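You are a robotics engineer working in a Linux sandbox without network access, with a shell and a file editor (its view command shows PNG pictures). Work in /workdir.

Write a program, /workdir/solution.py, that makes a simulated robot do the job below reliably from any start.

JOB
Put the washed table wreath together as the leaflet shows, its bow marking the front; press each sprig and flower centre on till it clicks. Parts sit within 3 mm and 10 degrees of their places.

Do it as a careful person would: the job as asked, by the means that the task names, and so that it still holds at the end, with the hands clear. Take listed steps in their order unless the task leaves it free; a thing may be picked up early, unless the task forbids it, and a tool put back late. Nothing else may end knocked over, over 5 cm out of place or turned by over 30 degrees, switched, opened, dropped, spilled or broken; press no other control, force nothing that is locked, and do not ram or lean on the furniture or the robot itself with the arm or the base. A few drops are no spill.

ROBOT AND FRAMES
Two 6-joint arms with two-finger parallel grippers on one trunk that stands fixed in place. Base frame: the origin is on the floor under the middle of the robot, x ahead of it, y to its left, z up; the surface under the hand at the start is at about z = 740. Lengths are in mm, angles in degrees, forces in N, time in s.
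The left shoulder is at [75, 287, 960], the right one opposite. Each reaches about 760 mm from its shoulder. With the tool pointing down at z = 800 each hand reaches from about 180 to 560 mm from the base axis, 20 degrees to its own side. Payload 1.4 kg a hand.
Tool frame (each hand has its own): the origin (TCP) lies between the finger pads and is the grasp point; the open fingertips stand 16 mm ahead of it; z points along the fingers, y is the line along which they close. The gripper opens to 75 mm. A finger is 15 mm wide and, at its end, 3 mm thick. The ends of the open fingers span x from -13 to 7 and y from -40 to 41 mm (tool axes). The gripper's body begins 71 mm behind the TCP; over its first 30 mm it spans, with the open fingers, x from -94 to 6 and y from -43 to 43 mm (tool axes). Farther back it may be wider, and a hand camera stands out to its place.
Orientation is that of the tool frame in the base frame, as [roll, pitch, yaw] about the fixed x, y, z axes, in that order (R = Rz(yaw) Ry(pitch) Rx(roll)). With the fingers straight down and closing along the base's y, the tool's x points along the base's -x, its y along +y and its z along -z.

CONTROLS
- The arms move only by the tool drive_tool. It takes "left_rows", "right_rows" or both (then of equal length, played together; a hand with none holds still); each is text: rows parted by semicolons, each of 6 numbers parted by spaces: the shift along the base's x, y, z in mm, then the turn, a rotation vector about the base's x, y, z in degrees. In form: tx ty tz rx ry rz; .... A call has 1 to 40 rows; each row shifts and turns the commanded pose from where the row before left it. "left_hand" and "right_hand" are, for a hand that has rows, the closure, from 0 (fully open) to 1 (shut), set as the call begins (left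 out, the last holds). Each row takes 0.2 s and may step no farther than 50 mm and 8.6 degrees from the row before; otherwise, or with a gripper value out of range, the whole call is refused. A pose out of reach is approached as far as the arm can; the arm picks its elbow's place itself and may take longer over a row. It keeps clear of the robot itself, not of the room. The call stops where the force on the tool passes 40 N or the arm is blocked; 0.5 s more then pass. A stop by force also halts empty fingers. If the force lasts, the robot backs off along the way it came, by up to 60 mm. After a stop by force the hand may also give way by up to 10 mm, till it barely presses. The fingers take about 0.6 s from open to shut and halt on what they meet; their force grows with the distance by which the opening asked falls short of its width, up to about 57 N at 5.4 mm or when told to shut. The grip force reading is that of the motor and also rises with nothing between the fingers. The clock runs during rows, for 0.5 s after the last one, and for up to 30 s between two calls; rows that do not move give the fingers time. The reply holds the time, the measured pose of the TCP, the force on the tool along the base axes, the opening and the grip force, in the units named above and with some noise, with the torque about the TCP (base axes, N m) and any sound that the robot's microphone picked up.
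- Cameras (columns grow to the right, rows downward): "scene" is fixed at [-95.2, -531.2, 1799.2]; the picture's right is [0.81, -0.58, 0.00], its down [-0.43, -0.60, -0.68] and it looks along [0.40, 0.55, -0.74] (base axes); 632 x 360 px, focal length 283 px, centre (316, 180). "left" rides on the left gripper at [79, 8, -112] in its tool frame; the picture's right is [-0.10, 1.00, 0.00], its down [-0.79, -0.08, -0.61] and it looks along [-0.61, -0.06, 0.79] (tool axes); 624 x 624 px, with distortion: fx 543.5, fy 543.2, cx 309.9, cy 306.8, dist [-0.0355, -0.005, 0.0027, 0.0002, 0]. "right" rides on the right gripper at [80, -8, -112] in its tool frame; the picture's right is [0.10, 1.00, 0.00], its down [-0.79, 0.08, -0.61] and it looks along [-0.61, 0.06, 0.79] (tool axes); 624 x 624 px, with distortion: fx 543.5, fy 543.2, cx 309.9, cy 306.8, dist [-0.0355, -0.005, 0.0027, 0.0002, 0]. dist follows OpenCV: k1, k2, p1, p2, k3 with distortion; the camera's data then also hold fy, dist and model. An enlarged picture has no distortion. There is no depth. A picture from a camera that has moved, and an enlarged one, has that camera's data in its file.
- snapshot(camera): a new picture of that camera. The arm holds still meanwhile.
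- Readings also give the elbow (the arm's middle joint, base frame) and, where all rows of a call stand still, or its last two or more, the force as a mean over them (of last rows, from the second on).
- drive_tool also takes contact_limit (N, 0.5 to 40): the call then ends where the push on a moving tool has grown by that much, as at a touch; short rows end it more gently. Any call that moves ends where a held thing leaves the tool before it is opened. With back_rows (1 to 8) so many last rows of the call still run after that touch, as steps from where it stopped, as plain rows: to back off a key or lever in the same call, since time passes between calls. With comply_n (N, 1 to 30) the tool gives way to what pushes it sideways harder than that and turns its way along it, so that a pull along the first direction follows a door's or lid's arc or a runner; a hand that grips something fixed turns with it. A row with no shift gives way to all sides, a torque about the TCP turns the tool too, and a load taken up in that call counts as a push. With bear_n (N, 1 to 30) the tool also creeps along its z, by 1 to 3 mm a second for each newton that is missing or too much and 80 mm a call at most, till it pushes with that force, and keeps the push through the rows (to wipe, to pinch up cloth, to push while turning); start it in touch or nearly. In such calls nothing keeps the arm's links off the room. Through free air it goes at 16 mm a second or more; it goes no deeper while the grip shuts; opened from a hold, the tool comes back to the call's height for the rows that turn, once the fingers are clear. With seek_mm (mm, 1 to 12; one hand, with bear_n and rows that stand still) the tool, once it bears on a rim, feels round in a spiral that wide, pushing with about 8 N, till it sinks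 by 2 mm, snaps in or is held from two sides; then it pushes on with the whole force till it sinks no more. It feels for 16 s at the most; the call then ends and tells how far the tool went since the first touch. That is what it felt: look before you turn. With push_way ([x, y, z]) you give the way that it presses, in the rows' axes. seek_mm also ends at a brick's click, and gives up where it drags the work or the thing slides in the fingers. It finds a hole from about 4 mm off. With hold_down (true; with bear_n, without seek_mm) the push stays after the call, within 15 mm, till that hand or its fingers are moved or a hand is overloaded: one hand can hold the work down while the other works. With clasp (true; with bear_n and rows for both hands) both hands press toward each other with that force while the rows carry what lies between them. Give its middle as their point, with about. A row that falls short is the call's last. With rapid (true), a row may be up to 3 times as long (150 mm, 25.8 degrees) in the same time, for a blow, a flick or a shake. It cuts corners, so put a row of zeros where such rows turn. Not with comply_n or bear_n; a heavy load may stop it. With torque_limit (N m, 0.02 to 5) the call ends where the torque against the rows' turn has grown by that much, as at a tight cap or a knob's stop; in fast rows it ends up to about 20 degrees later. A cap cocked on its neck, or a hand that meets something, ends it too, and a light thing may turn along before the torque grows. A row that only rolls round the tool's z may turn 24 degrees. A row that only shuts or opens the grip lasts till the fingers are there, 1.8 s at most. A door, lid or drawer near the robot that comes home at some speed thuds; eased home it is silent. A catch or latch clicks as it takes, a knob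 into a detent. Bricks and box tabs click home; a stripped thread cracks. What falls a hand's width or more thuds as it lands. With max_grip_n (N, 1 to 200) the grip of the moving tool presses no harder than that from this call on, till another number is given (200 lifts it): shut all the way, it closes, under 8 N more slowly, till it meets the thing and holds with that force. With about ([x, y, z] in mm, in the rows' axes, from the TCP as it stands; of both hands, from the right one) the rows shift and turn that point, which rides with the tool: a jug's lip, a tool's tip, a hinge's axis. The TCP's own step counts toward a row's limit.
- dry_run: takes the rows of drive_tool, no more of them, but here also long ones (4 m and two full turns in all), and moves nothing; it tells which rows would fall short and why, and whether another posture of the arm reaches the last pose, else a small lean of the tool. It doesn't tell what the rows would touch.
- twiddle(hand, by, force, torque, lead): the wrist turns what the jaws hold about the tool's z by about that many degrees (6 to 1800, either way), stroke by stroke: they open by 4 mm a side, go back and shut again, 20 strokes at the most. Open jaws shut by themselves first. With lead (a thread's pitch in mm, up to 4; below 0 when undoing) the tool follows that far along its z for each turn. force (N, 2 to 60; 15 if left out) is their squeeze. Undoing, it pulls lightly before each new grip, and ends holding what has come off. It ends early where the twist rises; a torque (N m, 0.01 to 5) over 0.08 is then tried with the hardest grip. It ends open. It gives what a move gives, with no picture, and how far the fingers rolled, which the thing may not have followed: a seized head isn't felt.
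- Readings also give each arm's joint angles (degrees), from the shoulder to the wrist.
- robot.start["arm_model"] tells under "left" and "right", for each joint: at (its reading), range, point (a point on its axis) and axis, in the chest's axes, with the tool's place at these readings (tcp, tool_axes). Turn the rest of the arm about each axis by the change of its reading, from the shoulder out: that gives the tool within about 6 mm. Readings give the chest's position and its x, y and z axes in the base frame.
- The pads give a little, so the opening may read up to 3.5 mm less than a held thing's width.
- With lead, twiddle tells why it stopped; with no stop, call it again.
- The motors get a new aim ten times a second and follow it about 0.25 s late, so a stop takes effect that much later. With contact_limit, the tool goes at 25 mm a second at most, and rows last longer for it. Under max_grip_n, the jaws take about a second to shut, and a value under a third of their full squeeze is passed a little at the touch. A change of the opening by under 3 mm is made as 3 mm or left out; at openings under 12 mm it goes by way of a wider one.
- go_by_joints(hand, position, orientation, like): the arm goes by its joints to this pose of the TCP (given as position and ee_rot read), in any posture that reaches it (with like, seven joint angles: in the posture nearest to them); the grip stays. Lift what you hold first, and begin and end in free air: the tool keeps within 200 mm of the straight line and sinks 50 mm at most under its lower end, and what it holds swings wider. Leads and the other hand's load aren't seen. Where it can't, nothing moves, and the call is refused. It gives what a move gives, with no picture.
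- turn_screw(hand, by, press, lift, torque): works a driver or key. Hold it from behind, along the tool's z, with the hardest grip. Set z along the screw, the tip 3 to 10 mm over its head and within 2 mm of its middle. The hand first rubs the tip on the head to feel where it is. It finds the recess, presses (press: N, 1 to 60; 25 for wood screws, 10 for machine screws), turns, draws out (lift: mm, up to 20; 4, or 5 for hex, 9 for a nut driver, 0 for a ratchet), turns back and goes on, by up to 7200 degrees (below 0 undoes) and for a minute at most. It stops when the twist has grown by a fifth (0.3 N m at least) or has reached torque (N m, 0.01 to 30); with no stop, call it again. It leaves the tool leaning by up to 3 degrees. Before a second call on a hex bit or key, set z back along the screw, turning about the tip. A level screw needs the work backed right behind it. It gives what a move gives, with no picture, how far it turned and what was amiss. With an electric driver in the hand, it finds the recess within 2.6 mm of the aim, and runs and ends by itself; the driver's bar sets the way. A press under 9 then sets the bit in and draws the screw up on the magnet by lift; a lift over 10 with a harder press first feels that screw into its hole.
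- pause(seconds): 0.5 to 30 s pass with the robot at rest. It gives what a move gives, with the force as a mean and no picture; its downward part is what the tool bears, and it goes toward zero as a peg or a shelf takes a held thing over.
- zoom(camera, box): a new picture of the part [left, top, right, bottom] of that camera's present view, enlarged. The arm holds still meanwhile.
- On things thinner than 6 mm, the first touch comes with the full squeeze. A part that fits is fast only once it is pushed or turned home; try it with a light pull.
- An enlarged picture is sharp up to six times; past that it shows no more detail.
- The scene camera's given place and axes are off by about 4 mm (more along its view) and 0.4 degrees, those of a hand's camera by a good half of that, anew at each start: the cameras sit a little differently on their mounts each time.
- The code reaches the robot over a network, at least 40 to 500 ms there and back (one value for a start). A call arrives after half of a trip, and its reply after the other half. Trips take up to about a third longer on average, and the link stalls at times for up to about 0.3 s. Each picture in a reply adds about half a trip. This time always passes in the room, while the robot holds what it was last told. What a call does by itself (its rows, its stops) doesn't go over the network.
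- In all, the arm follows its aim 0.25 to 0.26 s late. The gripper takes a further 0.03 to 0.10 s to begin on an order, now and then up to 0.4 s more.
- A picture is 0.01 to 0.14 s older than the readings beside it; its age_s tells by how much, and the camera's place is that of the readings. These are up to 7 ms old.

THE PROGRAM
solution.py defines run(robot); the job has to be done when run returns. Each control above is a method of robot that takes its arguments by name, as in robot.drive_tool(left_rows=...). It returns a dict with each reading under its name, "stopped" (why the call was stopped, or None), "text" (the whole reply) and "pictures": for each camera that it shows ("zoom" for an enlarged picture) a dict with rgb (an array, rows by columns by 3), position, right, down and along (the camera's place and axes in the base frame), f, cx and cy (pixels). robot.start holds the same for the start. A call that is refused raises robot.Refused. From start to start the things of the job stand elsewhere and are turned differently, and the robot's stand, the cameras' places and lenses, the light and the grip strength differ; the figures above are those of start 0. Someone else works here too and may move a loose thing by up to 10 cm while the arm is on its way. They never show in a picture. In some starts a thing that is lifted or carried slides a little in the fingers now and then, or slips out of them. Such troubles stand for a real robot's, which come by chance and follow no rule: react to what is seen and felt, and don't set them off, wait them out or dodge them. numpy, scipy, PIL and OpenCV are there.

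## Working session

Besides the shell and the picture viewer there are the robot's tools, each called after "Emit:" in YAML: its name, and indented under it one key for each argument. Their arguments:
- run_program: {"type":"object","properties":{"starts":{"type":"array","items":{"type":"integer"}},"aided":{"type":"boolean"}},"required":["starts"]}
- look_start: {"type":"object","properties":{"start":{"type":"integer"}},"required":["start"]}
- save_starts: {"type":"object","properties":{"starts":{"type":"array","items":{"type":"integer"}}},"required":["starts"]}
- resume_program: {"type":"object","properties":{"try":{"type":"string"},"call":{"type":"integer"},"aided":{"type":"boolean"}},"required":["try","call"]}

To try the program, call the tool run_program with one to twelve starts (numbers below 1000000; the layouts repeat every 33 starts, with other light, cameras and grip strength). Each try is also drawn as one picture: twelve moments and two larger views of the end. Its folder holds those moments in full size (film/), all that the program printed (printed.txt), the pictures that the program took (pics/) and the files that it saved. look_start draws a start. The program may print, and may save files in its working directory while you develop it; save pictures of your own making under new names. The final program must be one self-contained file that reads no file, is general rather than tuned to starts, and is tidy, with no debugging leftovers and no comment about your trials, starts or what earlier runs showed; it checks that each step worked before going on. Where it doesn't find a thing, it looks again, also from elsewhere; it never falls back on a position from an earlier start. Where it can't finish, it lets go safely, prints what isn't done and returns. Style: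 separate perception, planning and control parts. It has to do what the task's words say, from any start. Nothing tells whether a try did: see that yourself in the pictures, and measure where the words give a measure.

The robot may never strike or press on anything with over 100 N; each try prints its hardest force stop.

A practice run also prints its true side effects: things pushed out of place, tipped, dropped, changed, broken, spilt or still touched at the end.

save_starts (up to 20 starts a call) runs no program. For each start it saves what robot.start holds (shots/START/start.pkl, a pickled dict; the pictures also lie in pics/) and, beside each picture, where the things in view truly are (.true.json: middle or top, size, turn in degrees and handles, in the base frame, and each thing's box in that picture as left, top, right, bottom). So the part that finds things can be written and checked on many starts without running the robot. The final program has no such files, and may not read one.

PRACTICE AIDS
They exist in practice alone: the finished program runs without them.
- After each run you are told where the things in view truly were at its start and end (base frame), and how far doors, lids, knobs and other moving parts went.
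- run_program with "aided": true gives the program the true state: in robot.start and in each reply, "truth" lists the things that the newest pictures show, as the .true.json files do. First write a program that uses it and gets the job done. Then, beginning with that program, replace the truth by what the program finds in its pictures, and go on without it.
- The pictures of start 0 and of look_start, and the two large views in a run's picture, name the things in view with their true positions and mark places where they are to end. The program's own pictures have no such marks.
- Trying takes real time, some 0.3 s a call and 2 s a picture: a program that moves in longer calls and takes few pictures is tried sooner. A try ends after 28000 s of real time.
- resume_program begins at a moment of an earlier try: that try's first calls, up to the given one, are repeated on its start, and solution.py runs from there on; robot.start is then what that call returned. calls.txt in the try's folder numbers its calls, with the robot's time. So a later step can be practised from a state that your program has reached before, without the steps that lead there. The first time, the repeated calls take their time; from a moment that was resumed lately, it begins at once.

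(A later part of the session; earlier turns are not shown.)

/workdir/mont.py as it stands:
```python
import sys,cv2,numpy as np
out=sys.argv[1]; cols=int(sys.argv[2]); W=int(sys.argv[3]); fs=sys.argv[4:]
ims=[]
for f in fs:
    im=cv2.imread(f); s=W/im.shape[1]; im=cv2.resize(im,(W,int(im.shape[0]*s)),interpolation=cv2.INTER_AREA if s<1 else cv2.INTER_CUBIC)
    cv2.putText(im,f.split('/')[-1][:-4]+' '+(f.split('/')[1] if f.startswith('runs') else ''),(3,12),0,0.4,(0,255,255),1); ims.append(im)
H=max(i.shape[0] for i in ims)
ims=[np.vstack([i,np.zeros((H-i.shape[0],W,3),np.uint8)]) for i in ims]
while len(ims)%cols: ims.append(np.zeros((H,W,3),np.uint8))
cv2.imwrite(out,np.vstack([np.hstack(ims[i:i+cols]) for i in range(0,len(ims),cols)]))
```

```bash
cd /workdir && ls && cat src/10_geometry.py src/20_model.py
```

```text
body.py
cam.py
ex_arm.py
ex_lib.py
kin.py
mk.sh
mont.py
pics
ringfit.py
runs
shots
solution.py
src
start0
import cv2
import numpy as np
from scipy.ndimage import map_coordinates
from scipy.optimize import least_squares
from scipy.spatial.transform import Rotation

# ======================================================================================
# GEOMETRY (mm and degrees; a pose is a 4 x 4 matrix, and most helpers take stacks)
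# ======================================================================================

X, Y, Z = np.eye(3)
HANDS = ("left", "right")


def unit(v):
    v = np.asarray(v, float)
    return v / np.maximum(np.linalg.norm(v, axis=-1, keepdims=True), 1e-9)


def norm(v):
    return np.linalg.norm(v, axis=-1)


def heading(deg):
    a = np.radians(deg)
    return np.stack([np.cos(a), np.sin(a), np.zeros_like(a)], -1)


def bearing(v):
    return np.degrees(np.arctan2(v[..., 1], v[..., 0]))


def angle_between(a, b):
    return np.degrees(np.arccos(np.clip((unit(a) * unit(b)).sum(-1), -1, 1)))


def turn(axis, deg):
    """Rotation matrices about one axis."""
    x, y, z = unit(axis)
    cross = np.array([[0, -z, y], [z, 0, -x], [-y, x, 0]])
    a = np.radians(np.asarray(deg, float))[..., None, None]
    return np.eye(3) + np.sin(a) * cross + (1 - np.cos(a)) * (cross @ cross)


def from_rotvec(v):
    return Rotation.from_rotvec(v, degrees=True).as_matrix()


def to_rotvec(matrix):
    return Rotation.from_matrix(matrix).as_rotvec(degrees=True)


def pose(position=(0, 0, 0), rotation=np.eye(3)):
    position, rotation = np.asarray(position, float), np.asarray(rotation, float)
    out = np.zeros(np.broadcast_shapes(position.shape[:-1], rotation.shape[:-2]) + (4, 4))
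    out[..., :3, :3], out[..., :3, 3], out[..., 3, 3] = rotation, position, 1
    return out


def inverse(frame):
    back = np.swapaxes(frame[..., :3, :3], -1, -2)
    return pose(-(back @ frame[..., :3, 3:])[..., 0], back)


def apply(frame, points):
    """Points (n, 3) or one point, given in a frame (or in each of a stack), in the outer frame."""
    points = np.asarray(points, float)
    if points.ndim == 1:
        return frame[..., :3, :3] @ points + frame[..., :3, 3]
    return points @ np.swapaxes(frame[..., :3, :3], -1, -2) + frame[..., None, :3, 3]


def shifted(frame, step):
    return pose(frame[..., :3, 3] + step, frame[..., :3, :3])


def nudged(frame, six):
    """The frame shifted and turned by six numbers in its own axes."""
    return frame @ pose(six[:3], from_rotvec(six[3:6]))


def axis_frame(origin, axis, x_hint=X):
    """A frame with its z along the axis."""
    z = unit(axis)
    x = x_hint if abs(z @ unit(x_hint)) < 0.99 else np.roll(x_hint, 1)
    x = unit(x - z * (x @ z))
    return pose(origin, np.stack([x, np.cross(z, x), z], -1))


def tool_down(yaw, pitch=0.0, lean=0.0):
    """Fingers down, the camera's side facing away from yaw; pitch tips the fingers toward yaw."""
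    return turn(Z, yaw) @ turn(X, lean) @ turn(Y, -np.asarray(pitch, float)) @ np.diag([-1.0, 1.0, -1.0])


class Kinematics:
    """Closed-form kinematics of one arm: yaw, three parallel pitches, wrist yaw and roll."""

    JOINTS = [0, 1, 3, 4, 5, 6]
    STRAIGHT = np.array([0.0, 0.0, 90.0, 0.0, 90.0, 0.0])

    def __init__(self, start, hand):
        model = start["arm_model"][hand]
        chest = pose(start["chest position"], np.array(start["chest axes"]).T)
        at = np.array(model["at"])[self.JOINTS]
        axes = unit(np.array(model["axis"])[self.JOINTS])
        points = np.array(model["point"], float)[self.JOINTS]
        tool = pose(model["tcp"], Rotation.from_matrix(np.array(model["tool_axes"]).T).as_matrix())
        self.start_tool = chest @ tool
        self.limits = np.array(model["range"])[self.JOINTS]
        moved = pose()
        for i in range(6):
            spin = turn(axes[i], self.STRAIGHT[i] - at[i])
            step = pose(points[i] - spin @ points[i], spin)
            points[i], axes[i] = apply(moved, points[i]), moved[:3, :3] @ axes[i]
            moved = moved @ step
        self.signs = np.sign([axes[0, 2], 1, 1, 1, axes[4, 2], axes[5, 0]])
        self.base = apply(chest, [points[0, 0], points[0, 1], points[1, 2]])
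        self.shoulder = (points[1, 0] - points[0, 0]) * X
        self.upper, self.fore = (points[2] - points[1]) * [0, 0, 1], (points[3] - points[2]) * [1, 0, 1]
        self.wrist = (points[4, 0] - points[3, 0]) * X
        self.tool_offset = ((moved @ tool)[:3, 3] - points[3] - self.wrist) * [1, 0, 1]
        self.tool_axes = np.array([[0.0, 0, 1], [0, 1, 0], [-1, 0, 0]])

    def chain(self, joints):
        """The tool's pose, and the shoulder, elbow, wrist pitch and wrist yaw points."""
        a = (np.asarray(joints, float) - self.STRAIGHT) * self.signs
        plane = turn(Z, a[..., 0])
        pitch = np.cumsum(a[..., 1:4], -1)
        links = [plane @ turn(Y, pitch[..., i]) for i in range(3)]
        points = [self.base + plane @ self.shoulder]
        for link, vector in zip(links, (self.upper, self.fore, self.wrist)):
            points.append(points[-1] + link @ vector)
        hand = links[2] @ turn(Z, a[..., 4]) @ turn(X, a[..., 5])
        return pose(points[-1] + hand @ self.tool_offset, hand @ self.tool_axes), np.stack(points, -2)

    def forward(self, joints):
        return self.chain(joints)[0]

    def inverse(self, tool):
        """Joint angles for the pose; NaN where it lies beyond the arm's length."""
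        hand = tool[..., :3, :3] @ self.tool_axes.T
        wrist = tool[..., :3, 3] - hand @ self.tool_offset - self.base
        yaw = bearing(wrist)
        local = turn(Z, -yaw) @ hand
        swing = np.degrees(np.arcsin(np.clip(local[..., 1, 0], -1, 1)))
        pitch = np.degrees(np.arctan2(-local[..., 2, 0], local[..., 0, 0]))
        roll = np.degrees(np.arctan2(-local[..., 1, 2], local[..., 1, 1]))
        out = norm(wrist[..., :2]) - self.shoulder[0] - self.wrist[0] * np.cos(np.radians(pitch))
        up = wrist[..., 2] + self.wrist[0] * np.sin(np.radians(pitch))
        upper, fore, span = norm(self.upper), norm(self.fore), np.hypot(out, up)
        with np.errstate(invalid="ignore"):
            bend = np.degrees(np.arccos((span**2 - upper**2 - fore**2) / (2 * upper * fore)))
            lift = np.degrees(np.arccos((span**2 + upper**2 - fore**2) / (2 * upper * span)))
        shoulder = np.degrees(np.arctan2(out, up)) - lift
        elbow = bend - np.degrees(np.arctan2(self.fore[0], self.fore[2]))
        return np.stack([yaw, shoulder, elbow, pitch - shoulder - elbow, swing, roll], -1) * self.signs + self.STRAIGHT

    def margin(self, joints):
        """Degrees to the nearest joint limit, the stretched elbow included."""
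        low = self.limits[:, 0].copy()
        low[2] = max(low[2], 22.0)
        low[4] = max(low[4], 14.0)
        high = np.minimum(self.limits[:, 1], [180, 180, 180, 180, 166, 180])
        return np.nan_to_num(np.minimum(joints - low, high - joints).min(-1), nan=-99.0)

    def jacobian(self, joints):
        """The tool's shift (mm) and turn (degrees) per degree of each joint."""
        here, there = self.forward(joints), self.forward(joints + 0.01 * np.eye(6))
        return np.hstack([there[:, :3, 3] - here[:3, 3], to_rotvec(there[:, :3, :3] @ here[:3, :3].T)]).T / 0.01


class View:
    """One picture with its lens and the pose that the camera is believed to have."""

    def __init__(self, picture):
        self.rgb = np.asarray(picture["rgb"])
        axes = np.array([picture["right"], picture["down"], picture["along"]], float).T
        self.stated = pose(picture["position"], Rotation.from_matrix(axes).as_matrix())
        self.pose = self.stated
        self.focal = np.array([picture["f"], picture.get("fy", picture["f"])], float)
        self.middle = np.array([picture["cx"], picture["cy"]], float) - 0.5
        self.distortion = np.array(picture.get("dist", np.zeros(5)), float)
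        self.size = np.array(self.rgb.shape[1::-1])

    @property
    def eye(self):
        return self.pose[:3, 3]

    def project(self, points, camera=None):
        camera = self.pose if camera is None else camera
        local = (np.asarray(points, float) - camera[:3, 3]) @ camera[:3, :3]
        depth = np.maximum(local[..., 2], 1.0)
        x, y = np.clip(local[..., 0] / depth, -1.6, 1.6), np.clip(local[..., 1] / depth, -1.6, 1.6)
        k1, k2, p1, p2, k3 = self.distortion
        r2 = x * x + y * y
        gain = 1 + r2 * (k1 + r2 * (k2 + r2 * k3))
        bent = np.stack([x * gain + 2 * p1 * x * y + p2 * (r2 + 2 * x * x),
                         y * gain + p1 * (r2 + 2 * y * y) + 2 * p2 * x * y], -1)
        return bent * self.focal + self.middle

    def ray(self, pixels):
        pixels = np.asarray(pixels, float)
        matrix = np.array([[self.focal[0], 0, self.middle[0]], [0, self.focal[1], self.middle[1]], [0, 0, 1]])
        flat = cv2.undistortPoints(pixels.reshape(-1, 1, 2), matrix, self.distortion).reshape(-1, 2)
        return unit(np.c_[flat, np.ones(len(flat))] @ self.pose[:3, :3].T).reshape(pixels.shape[:-1] + (3,))

    def on_level(self, pixels, height):
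        ray = self.ray(pixels)
        return self.eye + ray * ((height - self.eye[2]) / np.minimum(ray[..., 2], -1e-3))[..., None]

    def scale(self, point):
        """Pixels per millimetre at the point."""
        return self.focal[0] / max((point - self.eye) @ self.pose[:3, 2], 1.0)

    def inside(self, pixels, border=0):
        return ((pixels >= border) & (pixels <= self.size - 1 - border)).all(-1)


def sample(image, pixels):
    return map_coordinates(image, [pixels[..., 1], pixels[..., 0]], order=1, mode="nearest")


# ======================================================================================
# THE THINGS OF THE JOB
# ======================================================================================

TABLE_Z = 740.0
TRAY_Z = 744.0

# The ring's frame lies on the floor under its middle, with x toward the bow.
PLATE_RADIUS = 121.0
PEG_CIRCLE = 88.0
RING_TOP = 767.0
PEG_TOP, PEG_RADIUS = 779.0, 2.4
STEM_RADIUS, FLANGE_Z, FLANGE_RADIUS, STEM_TOP = 3.4, 803.0, 8.0, 818.0

# What the leaflet shows on the twelve pegs, anticlockwise from the bow as seen from above.
LEAFLET = ("berry", "purple", "leaf", "berry", "pink", "leaf") * 2
PEGS = PEG_CIRCLE * heading(15.0 + 30.0 * np.arange(12))
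STEMS = (1, 4, 7, 10)


def peg_cylinders(index):
    """One peg as rows of x, y, bottom, top, radius."""
    x, y, _ = PEGS[index]
    if index not in STEMS:
        return [(x, y, RING_TOP, PEG_TOP, PEG_RADIUS)]
    return [(x, y, RING_TOP, FLANGE_Z - 0.2, STEM_RADIUS), (x, y, FLANGE_Z - 0.2, FLANGE_Z, FLANGE_RADIUS),
            (x, y, FLANGE_Z, STEM_TOP, PEG_RADIUS)]


def finger_corners(width, side):
    """Corner points (tool frame) of the thin front and of the thick root of one finger."""
    def slab(z, x_low, x_high, thickness):
        return [(x, side * (width / 2 + y), z) for x in (x_low, x_high) for y in (0, thickness)]
    waist = slab(-22, -46, 6, 10)
    return np.array(slab(16, -8, 3, 3) + waist, float), np.array(waist + slab(-56, -86, 7, 30) + slab(-72, -86, 7, 30), float)
```

```bash
cd /workdir && cat src/30_ring.py ex_arm.py body.py
```

```text
# ======================================================================================
# PERCEPTION: outlines, the ring, and the arms' calibration on it
# ======================================================================================

def fill_hulls(view, point_sets):
    mask = np.zeros(view.rgb.shape[:2], np.uint8)
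    for points in point_sets:
        hull = cv2.convexHull(view.project(points).astype(np.float32))
        cv2.fillConvexPoly(mask, np.round(np.clip(hull, -9000, 9000) * 16).astype(np.int32), 1, shift=4)
    return mask


def gripper_mask(view, tool, width, grow=10):
    """Where a hand's own camera sees its gripper."""
    parts = [corners for side in (-1, 1) for corners in finger_corners(width, side)]
    parts.append(np.array([(x, y, z) for x in (-60, 6) for y in (-70, 70) for z in (-95, -68)], float))
    mask = fill_hulls(view, [apply(tool, corners) for corners in parts])
    reach = int(grow * view.focal[0] / 540)
    return cv2.distanceTransform(1 - mask, cv2.DIST_L2, 3) <= reach


def cylinder_points(cylinder, count=16):
    x, y, low, high, radius = cylinder
    rim = radius * heading(np.arange(count) * 360.0 / count) + [x, y, 0]
    return np.vstack([rim + low * Z, rim + high * Z])


def cylinder_outline(view, frame, cylinders, step=2.0):
    """Points (in the frame) on the joint outline of upright cylinders, and its normals in the picture."""
    eye = apply(inverse(frame), view.eye)
    points, tangents, outwards = [], [], []
    for x, y, low, high, radius in cylinders:
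        toward, distance = bearing(eye - [x, y, 0]), np.hypot(eye[0] - x, eye[1] - y)
        half = np.degrees(np.arccos(min(1.0, radius / max(distance, 1e-6))))
        count = int(np.clip(4 * radius / step + 1, 4, 40))
        spread = (np.arange(count) + 0.5) / count
        far, near = toward + half + (360 - 2 * half) * spread, toward - half + 2 * half * spread
        rims = [(far if eye[2] > high else near, high), (near if eye[2] > low else far, low)]
        for angles, level in rims if distance > radius else [(360 * spread, high if eye[2] > high else low)]:
            points.append(radius * heading(angles) + [x, y, level])
            tangents.append(heading(angles + 90))
            outwards.append(heading(angles))
        count = int((high - low) / step)
        for angle in (toward - half, toward + half) if distance > 2 * radius and count else ():
            levels = low + (high - low) * (np.arange(count) + 0.5) / count
            points.append(radius * heading(angle) + [x, y, 0] + levels[:, None] * Z)
            tangents.append(np.tile(Z, (count, 1)))
            outwards.append(np.tile(heading(angle), (count, 1)))
    points, tangents, outwards = map(np.vstack, (points, tangents, outwards))
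    pixels = view.project(apply(frame, points))
    along = view.project(apply(frame, points + 0.1 * tangents)) - pixels
    normals = unit(along[:, ::-1] * [1, -1])
    normals *= np.sign((normals * (view.project(apply(frame, points + 0.1 * outwards)) - pixels)).sum(1))[:, None]
    covered = fill_hulls(view, [apply(frame, cylinder_points(c, 24)) for c in cylinders])
    free = view.inside(pixels, 8) & (sample(covered, pixels + 3 * normals) == 0)
    return points[free], normals[free]


def find_edges(strength, member, pixels, normals, reach, least, blur=1.0):
    """Along each normal, where the strength falls most on leaving the member mask."""
    steps = np.arange(-reach - 2 * blur, reach + 2.01 * blur, 0.5 * blur)
    line = pixels[:, None] + steps[None, :, None] * normals[:, None]
    values, inside = sample(strength, line), sample(member, line) > 0.5
    fall, steps = values[:, :-4] - values[:, 4:], steps[2:-2]
    usable = fall * (inside[:, :-4] | np.c_[inside[:, :2], inside[:, :-6]])
    best = np.clip((usable * np.exp(-0.5 * (steps / (1.2 * reach))**2)).argmax(1), 1, len(steps) - 2)
    rows = np.arange(len(pixels))
    before, at, after = fall[rows, best - 1], fall[rows, best], fall[rows, best + 1]
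    fine = np.clip(0.5 * (before - after) / np.minimum(before - 2 * at + after, -1e-6), -1, 1) * 0.5 * blur
    return pixels + (steps[best] + fine)[:, None] * normals, usable[rows, best] > least


def peg_colour(view):
    """How much greener than red each pixel is, and which pixels have the pegs' green."""
    red, green, blue = cv2.split(cv2.GaussianBlur(view.rgb.astype(np.float32), (0, 0), 0.7))
    return green - red, ((green > 1.15 * red + 3) & (green > 1.3 * blue + 3)).astype(np.float32)


def fit_cylinders(view, frame, cylinders, colour, reaches, slack):
    """The frame moved till the cylinders' outline lies on the coloured edges; slack is how far each
    of its six freedoms may be off. Also gives the edges found and the share of the outline that matched."""
    strength, member = colour
    pivot = pose(np.mean([(c[0], c[1], c[3]) for c in cylinders], axis=0))
    start, change = frame @ pivot, np.zeros(6)
    for reach in reaches:
        points, normals = cylinder_outline(view, frame, cylinders)
        if len(points) < 6:
            return frame, None, 0.0
        edges, found = find_edges(strength, member, view.project(apply(frame, points)), normals, reach, 5.0)
        if found.sum() < 6:
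            return frame, None, 0.0
        points, normals, edges = points[found], normals[found], edges[found]

        def misfit(six):
            moved = nudged(start, six * slack) @ inverse(pivot)
            across = ((view.project(apply(moved, points)) - edges) * normals).sum(1)
            return np.r_[np.sign(across) * np.sqrt(np.log1p((4 * across / reach)**2)), six]
        change = least_squares(misfit, change, method="lm").x
        frame = nudged(start, change * slack) @ inverse(pivot)
    close = np.abs(((view.project(apply(frame, points)) - edges) * normals).sum(1)) < 0.4 * reaches[-1]
    return frame, (points[close], normals[close], edges[close]), close.sum() / len(found)


def top_down(view, height, x_range, y_range, cell):
    """The picture laid flat on a level: cell positions, their pixels, and their colours."""
    xs, ys = np.arange(*x_range, cell), np.arange(*y_range, cell)
    cells = np.stack(np.meshgrid(xs, ys, [height], indexing="ij"), -1)[:, :, 0]
    pixels = view.project(cells).astype(np.float32)
    pixels[((cells - view.eye) @ view.pose[:3, 2]) < 20] = -99
    return cells, pixels, cv2.remap(view.rgb, pixels, None, cv2.INTER_LINEAR)


def spot_ring(view, hidden):
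    """The middle of the dark ring on its pale plate, and how well it matches (0 to 1)."""
    cell = 3.0
    cells, pixels, flat = top_down(view, 757.0, (100, 800), (-400, 500), cell)
    seen = view.inside(pixels) & (sample(hidden.astype(np.uint8), pixels) == 0)
    pale = np.log(flat[..., 2].astype(np.float32) + 12)
    span = np.arange(-42, 43) * cell
    radius = np.hypot(span[:, None], span[None])
    bright = ((radius > 36) & (radius < 64)) | ((radius > 110) & (radius < 118)) | (radius < 22)
    dark = (radius > 76) & (radius < 100)

    def total(image, kernel):
        return cv2.filter2D((image * seen).astype(np.float32), -1, kernel.astype(np.float32), borderType=cv2.BORDER_CONSTANT)
    counts = [np.maximum(total(np.ones_like(pale), k), 1) for k in (bright, dark)]
    means = [total(pale, k) / n for k, n in zip((bright, dark), counts)]
    spread = sum(total(pale**2, k) / n - m**2 for k, n, m in zip((bright, dark), counts, means)) / 2
    gap = np.maximum(means[0] - means[1], 0) / 2
    score = gap**2 / (gap**2 + spread + 0.01) * np.minimum(1, np.minimum(counts[0] / bright.sum(), counts[1] / dark.sum()) / 0.55)
    best = np.unravel_index(score.argmax(), score.shape)
    return cells[best] * [1, 1, 0], float(score[best])


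def match_pegs(view, ring, colour, pegs, shift, spins):
    """Coarse search: the ring's pose that lays most of the pegs on green."""
    points = np.array([(x, y, level) for i in pegs for x, y, low, high, _ in peg_cylinders(i) for level in [(low + high) / 2]])
    between = np.array([turn(Z, 15) @ PEGS[i] + RING_TOP * Z for i in pegs])
    distance = cv2.distanceTransform((colour[1] == 0).astype(np.uint8), cv2.DIST_L2, 3)
    steps = np.arange(-shift, shift + 1, 3)
    offsets = np.stack(np.meshgrid(steps, steps), -1).reshape(-1, 2)
    toward = unit(view.eye - apply(ring, RING_TOP * Z))
    best = (np.inf,)
    for spin in spins:
        for nearer in (-12, 0, 12):
            trial = shifted(ring @ pose(rotation=turn(Z, spin)), nearer * toward)
            pixels = np.round(view.project(apply(trial, np.vstack([points, between])))[None] + offsets[:, None]).astype(int)
            seen = view.inside(pixels)
            pixels = np.clip(pixels, 0, view.size - 1)
            gaps = distance[pixels[..., 1], pixels[..., 0]]
            cost = np.where(seen, np.minimum(gaps, 12), 9)[:, :len(points)].sum(1) + 6 * (seen & (gaps < 1))[:, len(points):].sum(1)
            if cost.min() < best[0]:
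                best = (cost.min(), trial, offsets[cost.argmin()])
    _, trial, offset = best
    swing = view.pose @ pose(rotation=from_rotvec(np.degrees([-offset[1], offset[0], 0] / view.focal[0])))
    wanted = view.project(apply(trial, points)) + offset
    trial = swing @ inverse(view.pose) @ trial @ pose(RING_TOP * Z)
    fine = least_squares(lambda six: np.r_[(view.project(apply(nudged(trial, six), points - RING_TOP * Z)) - wanted).ravel(), 3 * six[3:5]],
                         np.zeros(6), method="lm").x
    return nudged(trial, fine) @ pose(-RING_TOP * Z)


def fit_ring(view, ring, shift=60, spins=np.arange(-8, 9, 2), pegs=range(12)):
    """The ring's pose as this picture shows it, with the matched edges; None if it isn't seen well."""
    colour = peg_colour(view)
    cylinders = [c for i in pegs for c in peg_cylinders(i)]
    ring = match_pegs(view, ring, colour, pegs, shift, spins)
    ring, edges, share = fit_cylinders(view, ring, cylinders, colour, (10, 6, 4, 3, 2.5), np.array([30, 30, 30, 8, 8, 8.0]))
    if edges is None or share < 0.5 or len(edges[0]) < 150:
        return None
    return ring, edges


def bow_votes(view, ring):
    """How much red lies where the bow would be, for each quarter turn of the ring."""
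    red, green, blue = cv2.split(cv2.GaussianBlur(view.rgb.astype(np.float32), (0, 0), 1.0))
    mask = ((red > 2.2 * green) & (red > 1.9 * blue) & (red > 30)).astype(np.float32)
    patch = np.array([(x, y, z) for x in (104, 108, 112) for y in np.arange(-16, 17, 2) for z in (758, 762, 766)], float)
    pixels = [view.project(apply(ring @ pose(rotation=turn(Z, 90 * k)), patch)) for k in range(4)]
    return np.array([(sample(mask, p) * view.inside(p)).mean() for p in pixels])


class Calibration:
    """What is off in one arm: its joints' zero points and the camera's seat on the gripper."""

    def __init__(self, kinematics, start_view):
        self.kinematics = kinematics
        self.stated_mount = inverse(kinematics.start_tool) @ start_view.stated
        self.offsets = np.zeros(6)
        self.mount_error = np.zeros(6)

    @property
    def mount(self):
        return nudged(self.stated_mount, self.mount_error)

    def joints_of(self, view):
        return self.kinematics.inverse(view.stated @ inverse(self.stated_mount))

    def camera(self, read_joints):
        return self.kinematics.forward(read_joints + self.offsets) @ self.mount


def calibrate(calibrations, sightings, ring, slack=(100, 100, 30)):
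    """Fit both arms' calibrations and the ring's place to sightings of (hand, joints, ring seen from the camera)."""
    probes = np.vstack([PEGS[::3] + PEG_TOP * Z, [[0, 0, 900.0]]])

    def unpack(values):
        for i, hand in enumerate(HANDS):
            calibrations[hand].offsets, calibrations[hand].mount_error = values[12 * i:12 * i + 6], values[12 * i + 6:12 * i + 12]
        return ring @ pose([values[24], values[25], 0], turn(Z, values[26]))

    def gaps(values):
        placed = apply(unpack(values), probes)
        return np.array([apply(calibrations[hand].camera(joints) @ seen, probes) - placed for hand, joints, seen in sightings])

    expected = np.r_[np.tile([1.0, 0.8, 1.2, 2.0, 1.5, 2.0, 1.5, 1.5, 2.0, 0.2, 0.2, 0.2], 2), slack]
    values = least_squares(lambda v: np.r_[gaps(v).ravel() / 1.6, v / expected], np.zeros(27), loss="soft_l1", f_scale=2.0).x
    return unpack(values), np.sqrt((gaps(values)**2).sum(-1).mean(-1))

import pickle
np.set_printoptions(precision=1,suppress=True,linewidth=200)
LAG=np.array([.2,.7,.45,.25,.3,.3])
LOG=[]
class Arm:
    def __init__(s,robot,hand):
        s.robot,s.hand=robot,hand; st=robot.start
        s.kin=Kinematics(st,hand); s.cal=Calibration(s.kin,View(st['pictures'][hand]))
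        s.absorb(st); s.aim=s.kin.forward(s.read); s.goal=s.read.copy(); s.lag=np.zeros(6)
    def absorb(s,r):
        h=s.hand; s.reply=r
        s.read=s.kin.inverse(pose(r[h+'_position'],Rotation.from_euler('xyz',r[h+'_ee_rot'],degrees=True).as_matrix()))
        s.width=r[h+'_width']; s.force=np.array(r[h+'_force'])
    @property
    def tool(s): return s.kin.forward(s.read+s.cal.offsets)
    def joints_for(s,T): return s.kin.inverse(T)-s.cal.offsets
    def resync(s): s.aim=s.kin.forward(s.read); s.goal=s.read.copy(); s.lag=np.zeros(6)
    def send(s,qs,closure=None,tag='',**kw):
        rows=[]
        for T in s.kin.forward(np.array(qs)):
            rows.append(np.r_[T[:3,3]-s.aim[:3,3],to_rotvec(T[:3,:3]@s.aim[:3,:3].T)]); s.aim=T
        if closure is not None: kw[s.hand+'_hand']=closure
        r=s.robot.drive_tool(**{s.hand+'_rows':';'.join(' '.join('%.3f'%v for v in x) for x in rows)},**kw)
        s.absorb(r); r['tag']=tag; r['tool']=s.tool; r['qcmd']=qs[-1]; r['hand']=s.hand; r['read']=s.read; LOG.append(r)
        ex={k:v for k,v in r.items() if k not in KNOWN and not k.startswith(('left_','right_','chest')) and 'joints allow' not in k}
        if r['stopped'] or ex: print('  !',tag,r['stopped'],ex)
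        return r
    def follow(s,qs,ff=1.0,**kw):
        out=[]
        for q in qs:
            d=q-s.goal; s.lag=np.clip(s.lag+d*3,-LAG,LAG)*ff; s.goal=q; out.append(q+s.lag)
        return s.send(out,**kw)
    def swing(s,T,**kw):
        q=s.joints_for(T); assert s.kin.margin(q)>0,(q,)
        n=int(np.ceil(max(np.abs(q-s.goal).max()/3,np.abs(q-s.goal).sum()/7,2)))
        qs=[s.goal+(q-s.goal)*t for t in np.linspace(0,1,n+1)[1:]]
        for i in range(0,n,40): r=s.follow(qs[i:i+40],**kw)
        return r
    def line(s,T,step=8,**kw):
        A=s.kin.forward(s.goal+s.cal.offsets); d=T[:3,3]-A[:3,3]; w=to_rotvec(T[:3,:3]@A[:3,:3].T)
        n=int(np.ceil(max(norm(d)/step,norm(w)/4,1)))
        qs=[s.joints_for(pose(A[:3,3]+d*t,from_rotvec(w*t)@A[:3,:3])) for t in np.linspace(0,1,n+1)[1:]]
        assert s.kin.margin(np.array(qs)).min()>0
        return s.follow(qs,**kw)
    def grip(s,width,n=5,**kw):
        q=s.kin.inverse(s.aim); return s.send([q]*n,closure=1-width/75,**kw)
    def look(s,box=None,tag=''):
        r=s.robot.zoom(camera=s.hand,box=[int(b) for b in box]) if box is not None else s.robot.snapshot(camera=s.hand)
        p=list(r['pictures'].values())[0]; v=View(p); v.joints=s.cal.joints_of(v); v.pose=s.cal.camera(v.joints); v.truth=r.get('truth')
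        LOG.append(dict(tag='pic '+tag,hand=s.hand,pic=p,pose=v.pose,truth=v.truth,tools={a.hand:a.tool for a in ARMS.values()},widths={a.hand:a.width for a in ARMS.values()})); return v
    def look_at(s,P,span,tag=''):
        v=View(s.robot.start['pictures'][s.hand]); v.pose=s.cal.camera(s.read); u=v.project(P); h=max(52,span*v.scale(P)/2); u=np.clip(u,h,624-h)
        return s.look([u[0]-h,u[1]-h,u[0]+h,u[1]+h],tag)
KNOWN={'stopped','text','time_s','truth','pictures','tag','tool','qcmd','hand','read'}
ARMS={}
def viewing(arm,target,dist,R,pixel=(0,-120)):
    M=arm.cal.mount; d=M[:3,:3]@unit([pixel[0],pixel[1],543.])
    return pose(np.asarray(target,float)-R@(M[:3,3]+d*dist),R)
HOME={'left':pose([240,300,980],tool_down(-10)),'right':pose([250,-270,980],tool_down(15))}
def setup(robot):
    for h in HANDS: ARMS[h]=Arm(robot,h)
    for h in HANDS: ARMS[h].swing(HOME[h])
    r=ARMS['left'].look(); T=robot.start['truth']+r.truth
    t=[t for t in T if 'ring' in t['name']][0]; ring=pose(np.r_[t['centre'][:2],0],turn(Z,t['yaw']-90)); S=[]
    for h in HANDS:
        a=ARMS[h]; az=bearing(ring[:3,3]-a.kin.base)
        for roll,pitch,lean,dist in[(-85,-10,10,260),(-45,15,25,330),(-10,0,-15,250),(20,25,5,320),(50,-5,-25,280),(90,0,-20,330)]:
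            T=viewing(a,ring[:3,3]+765*Z,dist,tool_down(az+roll,pitch,lean))
            if a.kin.margin(a.joints_for(T))<2 or T[2,3]<845: print('skip',roll); continue
            a.swing(T); v=a.look(); f=fit_ring(v,ring)
            if f: S.append((h,v.joints,inverse(v.pose)@f[0]))
        a.swing(HOME[h])
    ring,e=calibrate({h:ARMS[h].cal for h in HANDS},S,ring,(.4,.4,.4)); print('cal',e)
    return ring
def truth(name,near,r=None):
    T=(r or [x for x in LOG if x.get('truth')][-1])['truth']; c=[t for t in T if name in t['name']]
    if not c: return None
    t=min(c,key=lambda t:norm(np.array(t['centre'])-near)); return t['centre'],t['yaw'],t['tilt']
def dump(robot): pickle.dump((robot.start,LOG,{h:(ARMS[h].cal.offsets,ARMS[h].cal.mount_error) for h in HANDS}),open('log.pkl','wb'))
def run(robot):
    try: body(robot)
    finally: dump(robot)
def body(robot):
    ring=setup(robot); L,R=ARMS['left'],ARMS['right']
    S=np.array([409,383,774.]); G=pose(S+[0,0,16],tool_down(10))
    L.swing(shifted(G,90*Z)); L.grip(55)
    L.line(G); L.grip(0,8); L.line(shifted(G,90*Z)); v=L.look(tag='lifted'); print(truth('leaf',S+90*Z))
    pegs=apply(ring,PEGS); P=pegs[11]+PEG_TOP*Z
    T=pose(P+46.5*Z,tool_down(-40))
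    L.swing(shifted(T,70*Z)); L.line(shifted(T,20*Z)); L.line(shifted(T,4*Z),step=4); L.look(); c=truth('leaf',P+30*Z); print(c,L.tool[:3,3]-T[:3,3])
    T=pose(L.tool[:3,3]+P+30.5*Z-c[0],T[:3,:3])
    for d in [(x,0) for x in (-5,-3.5,-2,-1,0,1,2,3.5,5)]+[(0,y) for y in (-4,-3,-2,-1,1,2,3,4)]:
        A=shifted(T,[d[0],d[1],0]); L.line(shifted(A,16*Z)); L.line(shifted(A,2*Z),step=4); a=L.tool[:3,3]-T[:3,3]
        L.line(shifted(A,-7*Z),step=3); print(d,a,L.tool[:3,3]-T[:3,3],L.force,np.array(truth('leaf',P+30*Z,L.reply)[0])-P-30.5*Z,truth('leaf',P+30*Z,L.reply)[2])
    A=shifted(T,[5,0,0]); L.line(shifted(A,16*Z))
    L.line(shifted(A,-20*Z),step=3,contact_limit=5,tag='touch'); print('touch',L.tool[:3,3]-T[:3,3],L.force)
    L.resync(); L.send([L.read]*3); print('still',L.tool[:3,3]-T[:3,3],L.force)
    L.line(shifted(L.tool,20*Z)); print('up20',L.tool[:3,3]-T[:3,3],L.force)
    L.line(shifted(A,3*Z),step=4); print('down',L.tool[:3,3]-T[:3,3],L.force)
    L.send([L.kin.inverse(L.aim)]*10,bear_n=8,push_way=[0,0,-1],tag='bear'); print('bear',L.tool[:3,3]-T[:3,3],L.force)
    L.resync(); L.send([L.read]*3); print('still',L.tool[:3,3]-T[:3,3],L.force)
    L.line(shifted(L.tool,20*Z)); print('up20',L.tool[:3,3]-T[:3,3],L.force)
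    B=L.kin.forward(L.joints_for(shifted(T,[3,0,30])))
    r=robot.go_by_joints(hand='left',position=list(B[:3,3]),orientation=list(Rotation.from_matrix(B[:3,:3]).as_euler('xyz',degrees=True))); L.absorb(r); L.aim=B; L.goal=L.kin.inverse(B); L.lag*=0
    print('gbj',L.tool[:3,3]-T[:3,3])
    L.line(shifted(T,[3.5,0,2]),step=4); print('down',L.tool[:3,3]-T[:3,3],L.force)
    t=L.reply['time_s']; L.send([L.kin.inverse(L.aim)]*3,bear_n=25,seek_mm=5,push_way=[0,0,-1],tag='seek'); print('seek',L.reply['time_s']-t,L.tool[:3,3]-T[:3,3],L.force,truth('leaf',P+30*Z,L.reply))
    L.resync(); L.send([L.read]*3); print('still',L.tool[:3,3]-T[:3,3],L.force)
    L.grip(45); print('open',L.tool[:3,3]-T[:3,3],L.force)
    L.line(shifted(L.tool,50*Z)); print('up50',L.tool[:3,3]-T[:3,3],L.force)
    L.look(); print(truth('leaf',P+30*Z),truth('ring',P))
```

View /workdir/start0/pics/000_scene.png

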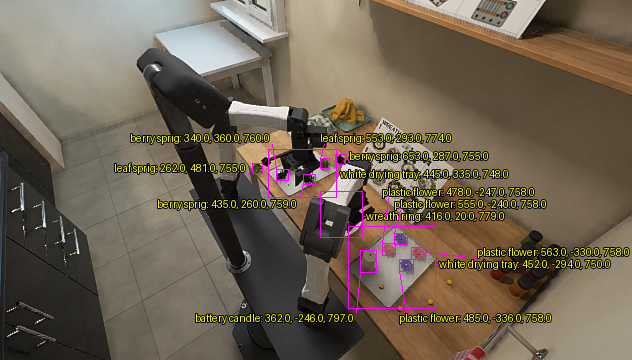

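```bash
cd /workdir && ls runs/ && for d in runs/00[1-4]*; do echo $d; ls $d/pics | grep png | tr '\n' ' '; echo; done; ls pics | head -50; cat shots/0/pics/000_left.true.json | head -c 2500
```

```text
002_start1
003_start0
004_start0
004_start1
004_start2
004_start3
005_start0
005_start1
005_start7
006_start0
007_start0
008_start0
runs/002_start1
000_left.png 000_right.png 000_scene.png 
runs/003_start0
000_left.png 000_right.png 000_scene.png 001_zoom.png 004_right.png 007_right.png 008_zoom.png 009_zoom.png 011_right.png 014_left.png 015_scene.png 017_left.png 
runs/004_start0
000_left.png 000_right.png 000_scene.png 003_zoom.png 004_scene.png 006_right.png 007_zoom.png 010_right.png 012_right.png 014_right.png 017_left.png 018_zoom.png 
runs/004_start1
000_left.png 000_right.png 000_scene.png 003_zoom.png 004_scene.png 006_right.png 007_zoom.png 010_right.png 012_right.png 014_right.png 017_left.png 018_zoom.png 
runs/004_start2
000_left.png 000_right.png 000_scene.png 003_zoom.png 004_scene.png 006_right.png 007_zoom.png 010_right.png 012_right.png 015_right.png 018_left.png 019_zoom.png 
runs/004_start3
000_left.png 000_right.png 000_scene.png 003_zoom.png 004_scene.png 006_right.png 007_zoom.png 010_right.png 012_right.png 015_right.png 017_left.png 018_zoom.png 
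{"time_s": 0.0, "things": [{"name": "wreath ring", "centre": [416.0, 20.0, 779.0], "size": [242.0, 242.0, 78.0], "yaw": -139.0, "tilt": 0, "foot_top_z": [740.0, 818.0], "box": [69, 123, 363, 402]}, {"name": "plastic flower", "centre": [555.0, -240.0, 758.0], "size": [48.0, 48.0, 8.0], "yaw": -85.0, "tilt": 0, "foot_top_z": [754.0, 762.0], "box": [-11, 396, 19, 430]}, {"name": "plastic flower", "centre": [563.0, -330.0, 758.0], "size": [48.0, 48.0, 8.0], "yaw": -85.0, "tilt": 0, "foot_top_z": [754.0, 762.0]}, {"name": "plastic flower", "centre": [485.0, -336.0, 758.0], "size": [48.0, 48.0, 8.0], "yaw": -85.0, "tilt": 0, "foot_top_z": [754.0, 762.0]}, {"name": "plastic flower", "centre": [478.0, -247.0, 758.0], "size": [48.0, 48.0, 8.0], "yaw": -85.0, "tilt": 0, "foot_top_z": [754.0, 762.0]}, {"name": "battery candle", "centre": [362.0, -246.0, 797.0], "size": [50.0, 50.0, 107.0], "yaw": -85.0, "tilt": 0, "foot_top_z": [744.0, 851.0]}, {"name": "berry sprig", "centre": [653.0, 287.0, 755.0], "size": [32.0, 32.0, 61.0], "yaw": -1.0, "tilt": 90, "foot_top_z": [736.0, 775.0]}, {"name": "leaf sprig", "centre": [553.0, 293.0, 774.0], "size": [32.0, 32.0, 61.0], "yaw": -16.0, "tilt": 0, "foot_top_z": [744.0, 805.0]}, {"name": "berry sprig", "centre": [435.0, 260.0, 759.0], "size": [32.0, 32.0, 61.0], "yaw": 80.0, "tilt": 90, "foot_top_z": [737.0, 782.0], "box": [486, 225, 542, 290]}, {"name": "leaf sprig", "centre": [484.0, 350.0, 759.0], "size": [32.0, 32.0, 61.0], "yaw": -44.0, "tilt": 90, "foot_top_z": [740.0, 779.0], "box": [568, 273, 631, 336]}, {"name": "berry sprig", "centre": [421.0, 310.0, 759.0], "size": [32.0, 32.0, 61.0], "yaw": -13.0, "tilt": 90, "foot_top_z": [740.0, 779.0], "box": [533, 213, 617, 279]}, {"name": "leaf sprig", "centre": [262.0, 481.0, 755.0], "size":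 [32.0, 32.0, 61.0], "yaw": 147.0, "tilt": 90, "foot_top_z": [736.0, 775.0]}, {"name": "berry sprig", "centre": [340.0, 360.0, 760.0], "size": [32.0, 32.0, 61.0], "yaw": 94.0, "tilt": 90, "foot_top_z": [742.0, 777.0], "box": [620, 139, 629, 157]}, {"name": "leaf sprig", "centre": [409.0, 377.0, 774.0], "size": [32.0, 32.0, 61.0], "yaw": -43.0, "tilt": 0, "foot_top_z": [744.0, 805.0], "box": [627, 221, 630, 235]}, {"name": "white drying tray", "centre": [452.0, -294.0, 750.0], "size": [210.0, 300.0, 20.0], "yaw": -85.0, "tilt": 0, "foot_top_z": [740.0, 760.0], "box": [-11, 300, 49, 438]}, {"name": "white drying tray", "centre": [445.0, 335.0, 748.0], "size": [210.0, 300.0, 16.0], "yaw": -9
```

View /workdir/start0/pics/000_left.png

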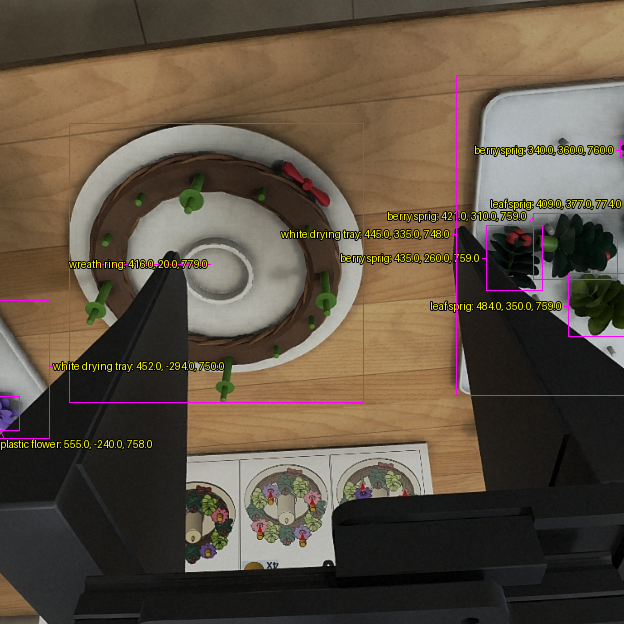

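```bash
cd /workdir && python3 mont.py /tmp/m1.png 3 620 runs/004_start0/pics/018_zoom.png runs/004_start1/pics/018_zoom.png runs/004_start2/pics/019_zoom.png runs/004_start0/pics/017_left.png runs/004_start1/pics/017_left.png runs/004_start2/pics/018_left.png; python3 mont.py /tmp/m2.png 3 620 runs/004_start0/pics/003_zoom.png runs/004_start0/pics/006_right.png runs/004_start0/pics/007_zoom.png runs/004_start0/pics/010_right.png runs/004_start0/pics/012_right.png runs/004_start0/pics/014_right.png
```

```text
(no output)
```

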